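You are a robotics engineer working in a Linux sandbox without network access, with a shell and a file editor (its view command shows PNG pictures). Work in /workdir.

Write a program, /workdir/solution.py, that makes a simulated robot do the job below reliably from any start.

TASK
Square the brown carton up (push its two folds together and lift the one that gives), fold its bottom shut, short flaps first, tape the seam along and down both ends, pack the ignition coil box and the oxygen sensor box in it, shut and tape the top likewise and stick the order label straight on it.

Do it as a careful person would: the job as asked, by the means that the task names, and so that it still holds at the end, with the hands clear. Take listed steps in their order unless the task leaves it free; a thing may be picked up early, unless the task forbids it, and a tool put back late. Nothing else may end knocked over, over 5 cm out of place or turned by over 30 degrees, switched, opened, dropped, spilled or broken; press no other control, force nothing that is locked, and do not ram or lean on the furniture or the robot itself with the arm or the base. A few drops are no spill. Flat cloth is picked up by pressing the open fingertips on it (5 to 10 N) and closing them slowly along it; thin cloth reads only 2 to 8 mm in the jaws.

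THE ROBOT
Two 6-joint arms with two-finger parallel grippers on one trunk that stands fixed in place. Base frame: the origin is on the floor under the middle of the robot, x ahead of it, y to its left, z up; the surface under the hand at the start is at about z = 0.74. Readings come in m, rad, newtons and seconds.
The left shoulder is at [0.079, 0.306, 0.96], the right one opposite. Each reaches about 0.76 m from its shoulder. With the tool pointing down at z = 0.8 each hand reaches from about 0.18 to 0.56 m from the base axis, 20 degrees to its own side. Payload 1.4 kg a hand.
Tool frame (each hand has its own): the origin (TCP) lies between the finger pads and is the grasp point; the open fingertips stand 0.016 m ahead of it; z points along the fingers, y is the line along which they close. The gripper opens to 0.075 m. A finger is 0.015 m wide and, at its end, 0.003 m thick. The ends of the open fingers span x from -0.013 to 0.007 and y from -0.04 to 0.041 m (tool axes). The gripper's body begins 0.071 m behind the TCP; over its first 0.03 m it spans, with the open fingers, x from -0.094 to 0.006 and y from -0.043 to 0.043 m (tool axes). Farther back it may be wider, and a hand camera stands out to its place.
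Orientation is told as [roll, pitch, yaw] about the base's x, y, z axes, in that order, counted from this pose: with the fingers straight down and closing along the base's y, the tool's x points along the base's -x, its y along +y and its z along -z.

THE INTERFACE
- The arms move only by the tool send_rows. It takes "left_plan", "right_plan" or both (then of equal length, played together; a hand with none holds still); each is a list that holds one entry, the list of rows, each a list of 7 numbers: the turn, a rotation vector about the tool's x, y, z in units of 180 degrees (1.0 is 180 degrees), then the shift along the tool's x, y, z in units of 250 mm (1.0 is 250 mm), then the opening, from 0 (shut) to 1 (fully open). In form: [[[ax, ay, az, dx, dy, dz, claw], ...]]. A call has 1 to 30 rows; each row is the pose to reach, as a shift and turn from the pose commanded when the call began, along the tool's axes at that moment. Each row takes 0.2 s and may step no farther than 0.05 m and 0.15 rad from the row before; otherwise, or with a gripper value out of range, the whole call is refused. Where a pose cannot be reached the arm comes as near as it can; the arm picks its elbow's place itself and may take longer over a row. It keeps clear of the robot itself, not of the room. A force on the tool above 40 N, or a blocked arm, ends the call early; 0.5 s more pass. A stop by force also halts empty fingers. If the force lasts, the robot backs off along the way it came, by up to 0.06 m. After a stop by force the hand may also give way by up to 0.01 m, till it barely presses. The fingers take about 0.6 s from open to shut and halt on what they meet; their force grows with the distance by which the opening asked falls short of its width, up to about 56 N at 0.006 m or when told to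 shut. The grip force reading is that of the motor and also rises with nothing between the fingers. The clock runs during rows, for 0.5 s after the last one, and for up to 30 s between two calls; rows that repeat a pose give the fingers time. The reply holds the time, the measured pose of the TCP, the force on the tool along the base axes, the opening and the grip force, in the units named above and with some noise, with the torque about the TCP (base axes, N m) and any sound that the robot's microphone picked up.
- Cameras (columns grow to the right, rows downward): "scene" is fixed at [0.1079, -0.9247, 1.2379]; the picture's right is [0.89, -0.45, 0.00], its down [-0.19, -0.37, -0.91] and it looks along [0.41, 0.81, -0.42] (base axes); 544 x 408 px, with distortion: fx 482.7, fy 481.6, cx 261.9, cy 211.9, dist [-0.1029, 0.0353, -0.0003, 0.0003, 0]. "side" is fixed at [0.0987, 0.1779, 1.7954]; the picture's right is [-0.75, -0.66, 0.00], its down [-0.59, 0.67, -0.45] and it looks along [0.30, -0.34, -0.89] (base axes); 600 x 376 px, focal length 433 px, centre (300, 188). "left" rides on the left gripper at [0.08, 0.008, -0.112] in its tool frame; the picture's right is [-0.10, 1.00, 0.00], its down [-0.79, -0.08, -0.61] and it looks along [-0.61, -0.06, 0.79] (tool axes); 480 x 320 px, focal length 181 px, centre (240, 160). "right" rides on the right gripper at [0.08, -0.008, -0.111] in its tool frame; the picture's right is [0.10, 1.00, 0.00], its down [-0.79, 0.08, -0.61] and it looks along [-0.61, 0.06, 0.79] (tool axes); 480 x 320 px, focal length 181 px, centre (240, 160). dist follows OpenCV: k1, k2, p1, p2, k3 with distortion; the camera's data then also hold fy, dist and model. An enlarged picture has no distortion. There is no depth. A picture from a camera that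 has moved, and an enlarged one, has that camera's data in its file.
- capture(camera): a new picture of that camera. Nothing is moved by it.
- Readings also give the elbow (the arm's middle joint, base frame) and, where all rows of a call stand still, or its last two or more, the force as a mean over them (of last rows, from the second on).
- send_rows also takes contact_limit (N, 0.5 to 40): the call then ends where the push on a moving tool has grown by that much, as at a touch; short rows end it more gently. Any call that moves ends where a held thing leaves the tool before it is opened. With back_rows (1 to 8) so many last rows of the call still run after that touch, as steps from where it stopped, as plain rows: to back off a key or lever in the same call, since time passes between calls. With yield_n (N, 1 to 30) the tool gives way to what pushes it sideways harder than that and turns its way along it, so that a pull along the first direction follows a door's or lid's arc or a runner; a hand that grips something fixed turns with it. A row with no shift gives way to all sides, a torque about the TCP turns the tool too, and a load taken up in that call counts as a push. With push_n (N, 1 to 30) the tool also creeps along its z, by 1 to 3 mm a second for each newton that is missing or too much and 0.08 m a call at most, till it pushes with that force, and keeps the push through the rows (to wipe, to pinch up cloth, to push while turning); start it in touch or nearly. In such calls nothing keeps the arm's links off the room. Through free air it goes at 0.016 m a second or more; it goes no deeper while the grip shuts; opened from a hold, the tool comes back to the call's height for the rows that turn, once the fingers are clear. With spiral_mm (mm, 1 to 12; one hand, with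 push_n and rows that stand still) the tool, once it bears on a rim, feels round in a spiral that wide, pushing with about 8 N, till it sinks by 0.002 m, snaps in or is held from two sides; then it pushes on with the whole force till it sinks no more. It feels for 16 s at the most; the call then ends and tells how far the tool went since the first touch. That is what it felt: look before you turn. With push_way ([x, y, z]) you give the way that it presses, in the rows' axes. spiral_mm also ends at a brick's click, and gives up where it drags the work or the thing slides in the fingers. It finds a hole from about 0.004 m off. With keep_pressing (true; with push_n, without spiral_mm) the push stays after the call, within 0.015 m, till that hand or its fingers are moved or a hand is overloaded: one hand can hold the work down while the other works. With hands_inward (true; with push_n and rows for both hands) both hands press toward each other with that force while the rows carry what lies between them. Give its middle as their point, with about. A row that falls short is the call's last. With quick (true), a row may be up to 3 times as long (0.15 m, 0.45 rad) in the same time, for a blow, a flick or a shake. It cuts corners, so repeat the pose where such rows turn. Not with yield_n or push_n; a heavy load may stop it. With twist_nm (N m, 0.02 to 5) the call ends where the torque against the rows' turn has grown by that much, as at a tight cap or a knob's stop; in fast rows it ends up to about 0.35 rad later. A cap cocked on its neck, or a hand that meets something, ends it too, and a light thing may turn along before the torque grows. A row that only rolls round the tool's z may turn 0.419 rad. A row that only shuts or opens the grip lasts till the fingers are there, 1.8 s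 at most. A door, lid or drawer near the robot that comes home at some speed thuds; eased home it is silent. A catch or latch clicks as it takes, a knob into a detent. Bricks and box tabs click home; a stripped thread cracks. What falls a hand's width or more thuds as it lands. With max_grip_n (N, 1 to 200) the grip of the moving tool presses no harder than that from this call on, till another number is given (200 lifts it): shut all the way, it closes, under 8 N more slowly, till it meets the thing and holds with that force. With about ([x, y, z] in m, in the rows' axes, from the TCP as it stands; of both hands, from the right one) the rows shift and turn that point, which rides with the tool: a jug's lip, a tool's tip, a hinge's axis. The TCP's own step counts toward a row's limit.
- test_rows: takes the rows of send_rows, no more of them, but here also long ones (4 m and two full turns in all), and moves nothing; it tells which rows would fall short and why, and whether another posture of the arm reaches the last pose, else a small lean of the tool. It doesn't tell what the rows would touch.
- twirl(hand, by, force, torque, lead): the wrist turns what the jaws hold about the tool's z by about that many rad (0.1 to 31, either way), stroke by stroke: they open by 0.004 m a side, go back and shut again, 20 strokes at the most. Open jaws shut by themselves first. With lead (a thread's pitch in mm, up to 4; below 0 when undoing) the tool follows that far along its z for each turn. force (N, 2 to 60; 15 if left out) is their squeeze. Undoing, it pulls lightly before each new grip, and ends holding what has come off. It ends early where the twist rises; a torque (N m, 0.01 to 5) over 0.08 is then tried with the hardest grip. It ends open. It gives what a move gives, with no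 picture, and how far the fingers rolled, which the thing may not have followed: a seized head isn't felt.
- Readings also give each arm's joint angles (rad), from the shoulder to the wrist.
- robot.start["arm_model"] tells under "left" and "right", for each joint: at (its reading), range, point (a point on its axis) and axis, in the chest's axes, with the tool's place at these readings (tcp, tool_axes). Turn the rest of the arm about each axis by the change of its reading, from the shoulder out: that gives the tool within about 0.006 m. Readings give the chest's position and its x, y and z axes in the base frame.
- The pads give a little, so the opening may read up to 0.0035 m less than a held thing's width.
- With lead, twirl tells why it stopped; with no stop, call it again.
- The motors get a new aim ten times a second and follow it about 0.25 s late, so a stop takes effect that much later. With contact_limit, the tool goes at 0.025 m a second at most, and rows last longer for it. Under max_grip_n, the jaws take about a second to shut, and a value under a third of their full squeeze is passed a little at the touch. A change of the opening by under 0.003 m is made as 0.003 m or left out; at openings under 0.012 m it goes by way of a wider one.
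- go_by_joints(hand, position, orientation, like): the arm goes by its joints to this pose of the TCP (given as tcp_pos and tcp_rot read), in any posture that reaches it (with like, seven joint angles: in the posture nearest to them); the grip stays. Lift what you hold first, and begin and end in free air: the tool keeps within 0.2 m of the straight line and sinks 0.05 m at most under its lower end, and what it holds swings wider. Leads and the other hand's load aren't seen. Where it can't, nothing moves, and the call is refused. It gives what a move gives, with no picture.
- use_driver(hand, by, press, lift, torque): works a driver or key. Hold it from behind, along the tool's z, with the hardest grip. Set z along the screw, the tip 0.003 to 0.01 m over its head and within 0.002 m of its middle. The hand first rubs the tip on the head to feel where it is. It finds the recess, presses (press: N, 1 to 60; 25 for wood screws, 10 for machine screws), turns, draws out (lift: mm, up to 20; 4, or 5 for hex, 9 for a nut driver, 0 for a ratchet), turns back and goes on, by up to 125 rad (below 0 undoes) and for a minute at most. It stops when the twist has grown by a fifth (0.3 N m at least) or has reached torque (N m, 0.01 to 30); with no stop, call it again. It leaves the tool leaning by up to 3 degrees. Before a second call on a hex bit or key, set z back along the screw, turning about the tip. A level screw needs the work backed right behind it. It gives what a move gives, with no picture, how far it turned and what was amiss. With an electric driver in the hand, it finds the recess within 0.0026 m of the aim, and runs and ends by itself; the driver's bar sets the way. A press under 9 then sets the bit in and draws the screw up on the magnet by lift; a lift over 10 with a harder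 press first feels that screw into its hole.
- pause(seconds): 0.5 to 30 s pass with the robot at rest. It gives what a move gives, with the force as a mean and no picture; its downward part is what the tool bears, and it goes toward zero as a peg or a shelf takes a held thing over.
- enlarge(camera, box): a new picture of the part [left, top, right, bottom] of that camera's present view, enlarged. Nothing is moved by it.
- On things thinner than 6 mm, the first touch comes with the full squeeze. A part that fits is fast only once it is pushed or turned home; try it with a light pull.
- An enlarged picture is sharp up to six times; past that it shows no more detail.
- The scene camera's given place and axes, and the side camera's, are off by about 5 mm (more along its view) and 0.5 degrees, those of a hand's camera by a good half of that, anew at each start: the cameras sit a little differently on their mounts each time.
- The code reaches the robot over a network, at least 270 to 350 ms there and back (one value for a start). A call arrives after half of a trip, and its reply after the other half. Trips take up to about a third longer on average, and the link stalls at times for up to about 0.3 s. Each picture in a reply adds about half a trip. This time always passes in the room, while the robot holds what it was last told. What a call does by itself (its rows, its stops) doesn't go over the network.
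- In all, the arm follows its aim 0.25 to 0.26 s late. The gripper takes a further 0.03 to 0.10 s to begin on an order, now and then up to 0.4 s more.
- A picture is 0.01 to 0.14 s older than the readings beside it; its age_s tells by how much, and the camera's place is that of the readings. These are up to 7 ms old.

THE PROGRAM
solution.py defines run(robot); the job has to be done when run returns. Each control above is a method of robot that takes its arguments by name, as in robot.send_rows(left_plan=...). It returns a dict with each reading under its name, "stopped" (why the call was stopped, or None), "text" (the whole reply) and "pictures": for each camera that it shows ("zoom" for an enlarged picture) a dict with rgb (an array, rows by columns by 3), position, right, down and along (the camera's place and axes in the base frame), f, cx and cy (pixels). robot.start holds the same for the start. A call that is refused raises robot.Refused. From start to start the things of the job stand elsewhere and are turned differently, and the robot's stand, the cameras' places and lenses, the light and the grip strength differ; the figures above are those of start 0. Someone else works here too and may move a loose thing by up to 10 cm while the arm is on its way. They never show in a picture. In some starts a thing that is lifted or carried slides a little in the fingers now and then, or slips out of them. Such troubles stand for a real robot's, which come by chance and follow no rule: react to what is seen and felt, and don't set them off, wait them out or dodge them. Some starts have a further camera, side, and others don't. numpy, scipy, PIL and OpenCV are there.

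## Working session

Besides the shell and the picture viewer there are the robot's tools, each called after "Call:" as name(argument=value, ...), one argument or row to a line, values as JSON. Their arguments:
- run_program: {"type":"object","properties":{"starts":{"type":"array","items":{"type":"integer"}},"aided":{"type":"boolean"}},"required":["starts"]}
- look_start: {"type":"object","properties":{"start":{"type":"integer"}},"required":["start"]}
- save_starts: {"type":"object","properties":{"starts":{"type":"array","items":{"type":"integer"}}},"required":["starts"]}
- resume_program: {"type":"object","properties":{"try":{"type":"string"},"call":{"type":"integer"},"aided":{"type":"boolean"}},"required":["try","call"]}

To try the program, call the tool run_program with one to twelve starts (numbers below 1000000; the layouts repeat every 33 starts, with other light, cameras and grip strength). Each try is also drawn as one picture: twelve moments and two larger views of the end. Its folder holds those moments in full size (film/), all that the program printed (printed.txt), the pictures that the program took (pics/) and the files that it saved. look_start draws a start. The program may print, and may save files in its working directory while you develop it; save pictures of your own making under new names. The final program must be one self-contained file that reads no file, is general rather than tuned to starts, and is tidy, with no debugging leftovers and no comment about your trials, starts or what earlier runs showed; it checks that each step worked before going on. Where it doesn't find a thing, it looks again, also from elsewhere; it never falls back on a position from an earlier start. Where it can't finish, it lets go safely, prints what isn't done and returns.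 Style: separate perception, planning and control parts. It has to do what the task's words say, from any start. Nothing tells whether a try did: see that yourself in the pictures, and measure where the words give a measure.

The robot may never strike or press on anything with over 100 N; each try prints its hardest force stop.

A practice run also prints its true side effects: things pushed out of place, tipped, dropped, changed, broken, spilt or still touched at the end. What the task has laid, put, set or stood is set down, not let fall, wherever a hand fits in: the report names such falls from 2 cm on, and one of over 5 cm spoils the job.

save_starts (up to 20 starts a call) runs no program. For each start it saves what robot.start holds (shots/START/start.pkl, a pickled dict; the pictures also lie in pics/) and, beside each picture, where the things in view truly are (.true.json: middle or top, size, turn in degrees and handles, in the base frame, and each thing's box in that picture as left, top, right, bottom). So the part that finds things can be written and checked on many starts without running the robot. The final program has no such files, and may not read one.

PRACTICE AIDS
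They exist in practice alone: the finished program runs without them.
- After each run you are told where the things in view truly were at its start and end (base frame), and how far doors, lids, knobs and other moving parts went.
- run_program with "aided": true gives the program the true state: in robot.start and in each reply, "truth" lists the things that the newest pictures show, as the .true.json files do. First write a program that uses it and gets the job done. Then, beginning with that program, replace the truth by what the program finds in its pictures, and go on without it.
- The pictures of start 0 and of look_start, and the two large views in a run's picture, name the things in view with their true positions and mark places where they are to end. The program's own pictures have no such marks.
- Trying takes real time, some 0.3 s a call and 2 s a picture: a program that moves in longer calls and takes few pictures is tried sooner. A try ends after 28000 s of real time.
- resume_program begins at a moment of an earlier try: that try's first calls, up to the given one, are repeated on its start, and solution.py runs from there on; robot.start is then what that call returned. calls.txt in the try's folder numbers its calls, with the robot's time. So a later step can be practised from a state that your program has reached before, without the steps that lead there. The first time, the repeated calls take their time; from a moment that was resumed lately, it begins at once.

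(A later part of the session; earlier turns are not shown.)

Call:
run_program(
  starts=[13,21],
  aided=true,
)

```text
start 13: the program ran to its end; ended at 93 s after 45 calls; force stops 0; side effects: none; picture: runs/055_start13/film.png
truly, at the start (base frame, m): brown carton middle [0.407, -0.147, 0.742], turned -106.0 degrees; ignition coil box middle [0.535, 0.071, 0.762], turned -91.0 degrees; brown carton inside top [0.364, -0.134, 0.818], turned -106.0 degrees; oxygen sensor box middle [0.316, 0.153, 0.76], turned 83.0 degrees; order label middle [0.425, 0.237, 0.815], turned -83.0 degrees; brown carton front bottom flap middle [0.322, -0.122, 0.742], turned to 0.0 degrees (shut 90.0, open 0.0); brown carton left bottom flap middle [0.334, -0.094, 0.748], turned to 0.0 degrees (shut 90.0, open 0.0); brown carton left wall middle [0.416, -0.118, 0.748], turned to 2.0 degrees (shut 90.0, open 0.0); brown carton back wall middle [0.365, -0.291, 0.751], turned to 178.0 degrees (shut 90.0, open 0.0); brown carton back bottom flap middle [0.28, -0.266, 0.751], turned to 0.0 degrees (shut 90.0, open 0.0); brown carton front top flap middle [0.492, -0.172, 0.742], turned to 0.0 degrees (shut 90.0, open 0.0); brown carton left top flap middle [0.497, -0.142, 0.748], turned to 0.0 degrees (shut 90.0, open 0.0); brown carton back top flap middle [0.45, -0.316, 0.751], turned to 0.0 degrees (shut 90.0, open 0.0); label feeder middle [0.458, 0.241, 0.777], turned -83.0 degrees; red tape gun middle [0.473, -0.476, 0.769], turned -15.0 degrees; leaflet middle [0.723, -0.099, 0.873], turned -89.0 degrees
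truly, at the end (base frame, m): brown carton middle [0.413, -0.128, 0.742], turned -90.0 degrees; ignition coil box middle [0.572, 0.332, 0.762], turned -30.0 degrees; brown carton inside top [0.369, -0.128, 0.818], turned -90.0 degrees; oxygen sensor box middle [0.316, 0.153, 0.76], turned 83.0 degrees; order label middle [0.425, 0.237, 0.815], turned -83.0 degrees; brown carton left wall middle [0.413, -0.098, 0.748], turned to 2.0 degrees (shut 90.0, open 0.0); brown carton back wall middle [0.414, -0.278, 0.751], turned to 178.0 degrees (shut 90.0, open 0.0); brown carton left bottom flap middle [0.328, -0.098, 0.748], turned to 0.0 degrees (shut 90.0, open 0.0); brown carton left top flap middle [0.498, -0.097, 0.748], turned to 0.0 degrees (shut 90.0, open 0.0); brown carton back top flap middle [0.503, -0.277, 0.751], turned to 0.0 degrees (shut 90.0, open 0.0); brown carton back bottom flap middle [0.325, -0.278, 0.751], turned to 0.0 degrees (shut 90.0, open 0.0); brown carton front bottom flap middle [0.325, -0.128, 0.742], turned to 0.1 degrees (shut 90.0, open 0.0); brown carton front top flap middle [0.502, -0.127, 0.742], turned to 0.0 degrees (shut 90.0, open 0.0); red tape gun middle [0.47, -0.613, 0.769], turned 25.0 degrees; leaflet middle [0.723, -0.099, 0.873], turned -89.0 degrees; label feeder middle [0.458, 0.241, 0.777], turned -83.0 degrees
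truly, parts that move: brown carton front bottom flap turns from 90 (shut) to 0 (open) degrees: 0 at the start, 0 to 0.1 on the way, 0.1 at the end; brown carton left bottom flap turns from 90 (shut) to 0 (open) degrees: 0 at the start, 0 to 0 on the way, 0 at the end; brown carton left wall turns from 90 (shut) to 0 (open) degrees: 2 at the start, 2 to 2 on the way, 2 at the end; brown carton back wall turns from 90 (shut) to 0 (open) degrees: 178 at the start, 178 to 178 on the way, 178 at the end; brown carton back bottom flap turns from 90 (shut) to 0 (open) degrees: 0 at the start, 0 to 0 on the way, 0 at the end; brown carton front top flap turns from 90 (shut) to 0 (open) degrees: 0 at the start, 0 to 0 on the way, 0 at the end; brown carton left top flap turns from 90 (shut) to 0 (open) degrees: 0 at the start, 0 to 0 on the way, 0 at the end; brown carton back top flap turns from 90 (shut) to 0 (open) degrees: 0 at the start, 0 to 0 on the way, 0 at the end

start 21: the program ran to its end; ended at 118 s after 58 calls; force stops 0; side effects: none; picture: runs/055_start21/film.png
truly, at the start (base frame, m): ignition coil box middle [0.278, 0.033, 0.762], turned -103.0 degrees; brown carton inside top [0.325, -0.22, 0.818], turned -84.0 degrees; oxygen sensor box middle [0.442, 0.027, 0.76], turned 38.0 degrees; order label middle [0.579, 0.111, 0.815], turned -135.0 degrees; brown carton back wall middle [0.385, -0.364, 0.751], turned to 178.0 degrees (shut 90.0, open 0.0); brown carton back bottom flap middle [0.297, -0.373, 0.751], turned to 0.0 degrees (shut 90.0, open 0.0); brown carton right wall middle [0.388, -0.394, 0.744], turned to 2.0 degrees (shut 90.0, open 0.0); brown carton back top flap middle [0.473, -0.355, 0.751], turned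 to 0.0 degrees (shut 90.0, open 0.0); brown carton left wall middle [0.366, -0.185, 0.748], turned to 2.0 degrees (shut 90.0, open 0.0); brown carton right bottom flap middle [0.304, -0.403, 0.744], turned to -0.0 degrees (shut 90.0, open 0.0); brown carton front bottom flap middle [0.281, -0.224, 0.742], turned to 0.0 degrees (shut 90.0, open 0.0); brown carton front top flap middle [0.458, -0.206, 0.742], turned to 0.0 degrees (shut 90.0, open 0.0); brown carton left bottom flap middle [0.282, -0.194, 0.748], turned to 0.0 degrees (shut 90.0, open 0.0); brown carton left top flap middle [0.451, -0.176, 0.748], turned to 0.0 degrees (shut 90.0, open 0.0); red tape gun middle [0.401, -0.558, 0.769], turned -11.0 degrees; leaflet middle [0.702, -0.367, 0.873], turned -94.0 degrees
truly, at the end (base frame, m): brown carton middle [0.42, -0.137, 0.742], turned -91.0 degrees; ignition coil box middle [0.3, 0.157, 0.762], turned -120.0 degrees; brown carton inside top [0.376, -0.136, 0.818], turned -91.0 degrees; oxygen sensor box middle [0.405, 0.121, 0.76], turned 0.0 degrees; order label middle [0.579, 0.111, 0.815], turned -135.0 degrees; brown carton right wall middle [0.416, -0.317, 0.744], turned to 2.0 degrees (shut 90.0, open 0.0); brown carton back wall middle [0.417, -0.287, 0.751], turned to 178.0 degrees (shut 90.0, open 0.0); brown carton left wall middle [0.421, -0.107, 0.748], turned to 2.0 degrees (shut 90.0, open 0.0); brown carton right bottom flap middle [0.331, -0.315, 0.744], turned to -0.0 degrees (shut 90.0, open 0.0); brown carton left bottom flap middle [0.336, -0.105, 0.748], turned to 0.0 degrees (shut 90.0, open 0.0); brown carton right top flap middle [0.501, -0.319, 0.744], turned to -0.0 degrees (shut 90.0, open 0.0); brown carton back bottom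 flap middle [0.328, -0.285, 0.751], turned to 0.0 degrees (shut 90.0, open 0.0); brown carton back top flap middle [0.505, -0.289, 0.751], turned to 0.0 degrees (shut 90.0, open 0.0); brown carton left top flap middle [0.506, -0.109, 0.748], turned to 0.0 degrees (shut 90.0, open 0.0); brown carton front bottom flap middle [0.331, -0.135, 0.742], turned to 0.0 degrees (shut 90.0, open 0.0); brown carton front top flap middle [0.509, -0.139, 0.742], turned to 0.0 degrees (shut 90.0, open 0.0)
truly, parts that move: brown carton back wall turns from 90 (shut) to 0 (open) degrees: 178 at the start, 178 to 178 on the way, 178 at the end; brown carton back bottom flap turns from 90 (shut) to 0 (open) degrees: 0 at the start, 0 to 0 on the way, 0 at the end; brown carton right wall turns from 90 (shut) to 0 (open) degrees: 2 at the start, 2 to 2 on the way, 2 at the end; brown carton back top flap turns from 90 (shut) to 0 (open) degrees: 0 at the start, 0 to 0 on the way, 0 at the end; brown carton left wall turns from 90 (shut) to 0 (open) degrees: 2 at the start, 2 to 2 on the way, 2 at the end; brown carton right bottom flap turns from 90 (shut) to 0 (open) degrees: -0 at the start, -0 to -0 on the way, -0 at the end; brown carton front bottom flap turns from 90 (shut) to 0 (open) degrees: 0 at the start, 0 to 0 on the way, 0 at the end; brown carton front top flap turns from 90 (shut) to 0 (open) degrees: 0 at the start, 0 to 0 on the way, 0 at the end
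```

```bash
cd /workdir; for d in runs/055*; do echo $d; cut -c1-260 $d/log.txt; done; head -12 runs/055_start13/calls.txt | cut -c1-150; tail -1 runs/055_start13/calls.txt | cut -c1-100
```

```text
runs/055_start13
STEP 0 find the things t=0 call=0 real=0
    . 4 c3 survey:1320 |l [314 174 1055] e[-0 1 0] F[1 -0 0] w74.9 C[407 -147 742] -106 t0 lw=2
    . 7 c4 survey:1320 |r [321 -427 1052] e[1 -1 2] F[-0 0 -2] w74.9 C[407 -147 742] -106 t0 lw=2
    . 12 c9 survey:1320 |l [359 -13 1057] e[0 -2 0] F[-1 2 -1] w74.9 C[407 -147 742] -106 t0 lw=2
    . 14 c10 survey:1320 |r [335 -417 1068] e[-1 1 -2] F[0 0 0] w74.9 C[407 -147 742] -106 t0 lw=2
  m1 ok carton [382 -216] [-16.2 2.0 -0.0 0.0 0.0 -0.0] E[-4 3 -0] -0 t0 lw=2 | sc133/133 ri63/63 le93/94 si136/136 sc107/107 ri46/46 le101/102 si108/108 x8
  m2 ok coil [529 72] [-90.9] E[-6 1] 0 t0 | sc18/27 ri14/18 le20/26 si26/26 sc0/0 ri13/16 le22/29 si26/26 x3
  m3 ok sensor [311 153] [-96.4] E[-5 0] 1 t0 | sc28/28 ri0/0 le17/17 si16/16 sc2/2 ri13/13 le0/0 si23/23 x1
  m4 ok label [420 238] [6.9] E[-5 1] -0 t0 | sc0/0 ri2/4 le37/66 si63/82 sc30/43 ri20/31 le1/2 si64/82 x2
  m5 ok gun [469 -472] [-11.9] E[-4 4] 3 t0 | sc67/67 ri60/63 le22/24 si63/64 sc66/67 ri53/56 le35/37 si63/64 x1
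  m6 ok leaflet [622 -100] [1.0] | sc85/85 ri44/48 le51/58 si105/125 sc61/61 ri57/63 le61/61 si105/125 x8
  m7 ok carton [381 -216] [-16.2 2.0 -0.0 0.0 0.0 -0.0] E[-5 3 -0] -0 t0 lw=2 ; coil [530 71] [-90.9] E[-5 0] 0 t0 ; sensor [311 153] [-96.5] E[-5 0] 1 t0 ; label [420 238] [7.0] E[-5 1] -0 t0 ; gun [469 -472] [-11.9] E[-4 4] 3 t0 ; leaflet [621 -99] [1.0] | s
STEP 1 lay the gun ready t=14 call=14 real=34
    . 30 c15 watch:1306 |l [351 75 1094] e[-0 -0 -1] F[2 -0 1] w74.9 lw=2
    . 32 c16 take:1337 |r [413 -473 845] e[-0 0 2] F[-1 0 0] w74.9 lw=2
  m8 ok gun [469 -472] [-12.1] E[-4 4] 3 t0 | ri74/84 si54/54 sc43/43 x2
    . 36 c20 take:1342 |r [413 -472 752] e[-1 1 -1] F[-1 -0 1] w74.9 lw=2
    . 38 c21 take:1343 |r [413 -472 750] e[-1 0 -3] F[0 0 1] w21.8 lw=2
    . 40 c22 take:1347 |r [414 -473 780] e[0 0 -3] F[-1 1 -4] w21.8 lw=2
    . 43 c23 put:1355 |r [427 -646 785] e[-1 -1 2] F[-2 1 -4] w21.8 lw=2
    . 45 c24 put:1356 |r [426 -646 750] e[-2 -0 -0] F[-1 0 2] w21.8 lw=2
    . 48 c25 release:1350 |r [426 -646 751] e[-1 -0 -0] F[2 -1 -1] w74.9 lw=2
    . 49 c26 put:1359 |r [424 -644 825] e[-4 2 -8] F[2 -1 -0] w74.9 lw=2
STEP 2 make room t=49 call=26 real=81
    . 54 c27 watch:1306 |r [332 -287 1020] e[-0 2 -4] F[-1 -0 -0] w74.9 lw=2
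    . 57 c28 take:1337 |l [530 70 851] e[-0 -1 2] F[-2 1 -0] w74.9 lw=2
  m9 ok coil [533 73] [-90.8] E[-2 2] 0 t0 | le42/42 ri13/18 x4
    . 60 c31 take:1342 |l [532 74 760] e[-0 1 2] F[-5 2 1] w74.9 C[407 -147 742] -106 t0 lw=2
    . 64 c32 take:1343 |l [534 73 756] e[2 1 -3] F[-0 0 -0] w51.1 C[407 -147 742] -106 t0 lw=2
    . 65 c33 take:1347 |l [530 76 782] e[-3 4 -7] F[-1 1 -4] w51.1 C[407 -147 742] -106 t0 lw=2
    . 71 c34 put:1355 |l [559 341 789] e[-2 2 -0] F[1 -0 -2] w51.1 C[407 -147 742] -106 t0 lw=2
    . 73 c35 put:1356 |l [562 341 758] e[1 1 2] F[-4 0 1] w51.1 C[407 -147 742] -106 t0 lw=2
    . 75 c36 release:1350 |l [562 341 757] e[1 1 0] F[-0 0 0] w74.9 C[407 -147 742] -106 t0 lw=2
    . 76 c37 put:1359 |l [559 340 832] e[-2 0 -7] F[2 0 -2] w74.9 C[407 -147 742] -106 t0 lw=2
STEP 3 draw the carton near t=76 call=37 real=131
    . 81 c38 slide_carton:1412 |l [419 -87 787] e[-0 -1 -0] F[-1 2 0] w0.0 C[407 -147 742] -106 t0 lw=2
    . 84 c39 slide_carton:1412 |r [352 -327 788] e[3 -1 1] F[1 1 1] w0.0 C[407 -147 742] -106 t0 lw=2
    . 90 c40 slide_carton:1413 |l [411 -64 791] e[-4 1 -6] F[-1 1 -1] w0.0 |r [413 -316 794] e[-2 -1 -3] F[-0 -0 -2] w0.0 C[413 -128 742] -90 t0 lw=2
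  m10 ok carton [410 -201] [0.4 2.0 -0.0 0.0 -0.0 -0.0] E[-4 2 -0] 0 t0 lw=2 | le142/142 ri48/48 sc100/100 x5
STEP 4 square the carton up t=90 call=43 real=156
left [-0.5 -0.3 0.8 2.2 2.1 1.3] [2 -5 3 -3 -0 0] [-0.0 1.3 -2.1 1.5 0.1 0.1]
right [-0.3 -1.1 0.4 1.8 -0.4 1.1] [6 4 1 0 0 -0] [-0.1 0.0 0.1 -0.1 0.1 -0.0]
runs/055_start21
STEP 0 find the things t=0 call=0 real=0
    . 5 c3 survey:1320 |l [313 171 1050] e[-1 -2 -5] F[0 0 -1] w75.2 lw=2
    . 7 c4 survey:1320 |r [319 -427 1049] e[-0 -1 -1] F[0 0 -1] w75.2 lw=2
    . 12 c9 survey:1320 |l [355 23 1062] e[-0 4 2] F[-1 1 -2] w75.2 C[370 -215 742] -84 t0 lw=2
    . 14 c10 survey:1320 |r [370 -442 1034] e[-2 2 -0] F[-2 1 -1] w75.2 C[370 -215 742] -84 t0 lw=2
  m1 ok carton [371 -289] [5.8 2.0 -0.0 -0.0 0.0 -0.0] E[-6 1 -0] -0 t0 lw=2 | sc77/79 ri38/38 le73/73 si171/171 sc77/79 ri45/45 le69/69 si171/171 x6
  m2 ok coil [275 33] [76.7] E[-3 -0] -0 t0 | sc18/18 ri0/0 le15/15 si24/33 sc18/18 ri3/7 le0/0 si26/33 x1
  m3 ok sensor [437 26] [38.0] E[-5 -1] 0 t0 | sc13/16 ri12/15 le21/26 si24/24 sc13/16 ri11/14 le15/15 si10/10 x1
  m4 ok label [575 109] [-44.3] E[-4 -2] 1 t0 | sc29/38 ri22/36 le33/50 si22/43 sc29/42 ri22/33 le36/61 si0/0 x3
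  m5 ok gun [400 -556] [-8.0] E[-1 2] 3 t0 | sc54/69 ri51/53 le15/16 si37/38 sc53/69 ri16/18 le25/25 si39/40 x1
  m6 ok leaflet [604 -357] [-4.5] | sc96/102 ri42/44 le38/44 si103/113 sc97/102 ri58/61 le50/58 si101/111 x5
  m7 ok carton [373 -289] [5.9 2.0 -0.0 -0.0 0.0 -0.0] E[-4 1 -0] -0 t0 lw=2 ; coil [276 33] [76.6] E[-2 -0] -0 t0 ; sensor [438 27] [38.0] E[-4 -0] 0 t0 ; label [574 110] [-44.2] E[-5 -1] 1 t0 ; gun [400 -556] [-8.1] E[-1 2] 3 t0 ; leaflet [603 -357] [-4.6] |
STEP 1 lay the gun ready t=14 call=14 real=30
    . 30 c15 watch:1306 |l [352 75 1096] e[1 -0 1] F[1 -1 -0] w75.2 C[370 -215 742] -84 t0 lw=2
    . 32 c16 take:1337 |r [347 -564 845] e[2 -3 3] F[-1 -0 1] w75.2 C[370 -215 742] -84 t0 lw=2
  m8 ok gun [402 -557] [-8.1] E[1 1] 3 t0 | ri80/90 sc47/57 si35/35 x3
    . 36 c20 take:1342 |r [348 -559 752] e[2 2 -1] F[-1 -1 0] w75.2 C[370 -215 742] -84 t0 lw=2
    . 38 c21 take:1343 |r [348 -560 750] e[2 2 -3] F[-1 -0 0] w21.6 C[370 -215 742] -84 t0 lw=2
    . 40 c22 take:1347 |r [348 -559 780] e[2 3 -3] F[0 -1 -6] w21.6 C[370 -215 742] -84 t0 lw=2
    . 43 c23 put:1355 |r [350 -645 788] e[2 1 5] F[-1 1 -3] w21.6 C[370 -215 742] -84 t0
    . 45 c24 put:1356 |r [347 -645 751] e[-0 1 -0] F[-0 1 2] w21.6 C[370 -215 742] -84 t0
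    . 48 c25 release:1350 |r [347 -645 751] e[-0 1 1] F[-1 -0 -1] w75.2 C[370 -215 742] -84 t0
    . 50 c26 put:1359 |r [347 -643 821] e[-1 3 -12] F[2 -2 -1] w75.2 C[370 -215 742] -84 t0
STEP 2 make room t=50 call=26 real=79
    . 54 c27 watch:1306 |r [332 -288 1022] e[-1 1 -2] F[2 -2 1] w75.2 C[370 -215 742] -84 t0 lw=2
    . 56 c28 take:1337 |l [279 31 852] e[4 -1 3] F[0 -0 1] w75.2 C[370 -215 742] -84 t0 lw=2
  m9 ok coil [275 34] [76.5] E[-3 1] -1 t0 | le51/51 ri20/22 sc17/17 x7
    . 60 c32 take:1342 |l [272 34 758] e[-2 1 -1] F[0 1 1] w75.2 C[370 -215 742] -84 t0 lw=2
    . 64 c33 take:1343 |l [273 34 756] e[-2 1 -3] F[-0 1 1] w51.2 C[370 -215 742] -84 t0 lw=2
    . 65 c34 take:1347 |l [272 35 786] e[-2 2 -2] F[0 -1 -4] w51.2 C[370 -215 742] -84 t0 lw=2
    . 69 c35 put:1355 |l [292 163 784] e[-7 3 -5] F[-0 0 -1] w51.2 C[370 -215 742] -84 t0 lw=2
    . 70 c36 put:1356 |l [300 158 756] e[0 -1 -1] F[-0 -0 1] w51.2 C[370 -215 742] -84 t0 lw=2
    . 73 c37 release:1350 |l [300 158 755] e[0 -2 -1] F[0 0 0] w75.2 C[370 -215 742] -84 t0 lw=2
    . 74 c38 put:1359 |l [305 156 844] e[5 -3 5] F[-0 -0 -2] w75.2 C[370 -215 742] -84 t0 lw=2
    . 81 c39 take:1337 |l [440 25 851] e[2 -3 7] F[-3 2 -1] w75.2 C[370 -215 742] -84 t0 lw=2
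  m10 ok sensor [439 25] [37.5] E[-3 -2] -0 t0 | le40/40 ri12/16 sc13/16 x2
    . 84 c43 take:1342 |l [440 24 754] e[1 -2 -0] F[0 0 1] w75.2 lw=2
    . 88 c44 take:1343 |l [439 26 751] e[-0 1 -3] F[-1 1 0] w44.0 lw=2
    . 90 c45 take:1347 |l [440 26 780] e[0 1 -4] F[1 -1 -2] w44.0 lw=2
    . 95 c46 put:1355 |l [401 123 781] e[1 3 -2] F[-0 1 1] w44.0 lw=2
    . 96 c47 put:1356 |l [401 120 752] e[0 -0 -0] F[-1 2 3] w44.0 lw=2
    . 98 c48 release:1350 |l [403 119 751] e[2 -1 -1] F[0 1 1] w74.8 lw=2
    . 100 c49 put:1359 |l [400 118 834] e[-1 -2 -0] F[0 0 -1] w74.8 lw=2
STEP 3 draw the carton near t=100 call=49 real=166
    . 103 c50 slide_carton:1412 |l [353 -160 791] e[-6 -6 4] F[-1 3 -1] w0.0 lw=2
    . 106 c51 slide_carton:1412 |r [385 -405 785] e[-0 -2 -2] F[0 1 0] w0.0 lw=2
    . 115 c53 slide_carton:1413 |l [413 -60 788] e[-2 5 -9] F[-2 1 -1] w0.0 |r [414 -317 793] e[-1 -2 -4] F[-0 -0 -2] w0.0 lw=2
  m11 ok carton [413 -212] [-1.5 2.0 -0.0 -0.0 0.0 -0.0] E[-5 0 -0] -0 t0 lw=2 | le116/116 ri51/51 si91/91 x2
STEP 4 square the carton up t=115 call=56 real=193
left [-0.0 -0.5 0.4 -1.3 -0.3 1.5] [-3 1 3 -2 0 0] [-0.5 -1.0 2.4 -1.5 -0.0 -0.3]
right [0.4 -1.4 1.2 -2.0 1.0 -0.5] [-3 2 0 0 -1 -2] [0.0 0.2 0.0 -0.4 -0.2 -0.0]
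1 0.9 s go_by_joints
2 1.9 s go_by_joints
3 4.4 s send_rows
4 7.2 s send_rows
5 7.5 s capture
6 8.0 s capture
7 8.5 s capture
8 9.0 s capture
9 11.6 s send_rows
10 13.8 s send_rows
11 14.1 s capture
12 14.6 s capture
45 93.0 s enlarge
```

```bash
cd /workdir && wc -l src/*.py exp/*.py tools/*
```

```text
   161 src/a_geom.py
   218 src/b_things.py
   455 src/c_vision.py
   161 src/d_plan.py
   130 src/d_strokes.py
   140 src/e_control.py
   347 src/f_job.py
     4 exp/a.py
   120 exp/dev.py
     3 tools/build.sh
    22 tools/calib.py
    78 tools/dry.py
     4 tools/dry_extra.py
     3 tools/dryall.sh
    30 tools/gunsearch.py
    45 tools/holdsearch.py
     5 tools/kin.py
     3 tools/last.sh
    13 tools/lay.py
   261 tools/layouts.pkl
    33 tools/layouts.py
     5 tools/lib.py
    15 tools/mont.py
    30 tools/pinchsearch.py
    12 tools/plan_view.py
    34 tools/survey0.py
    33 tools/util.py
  2365 total
```

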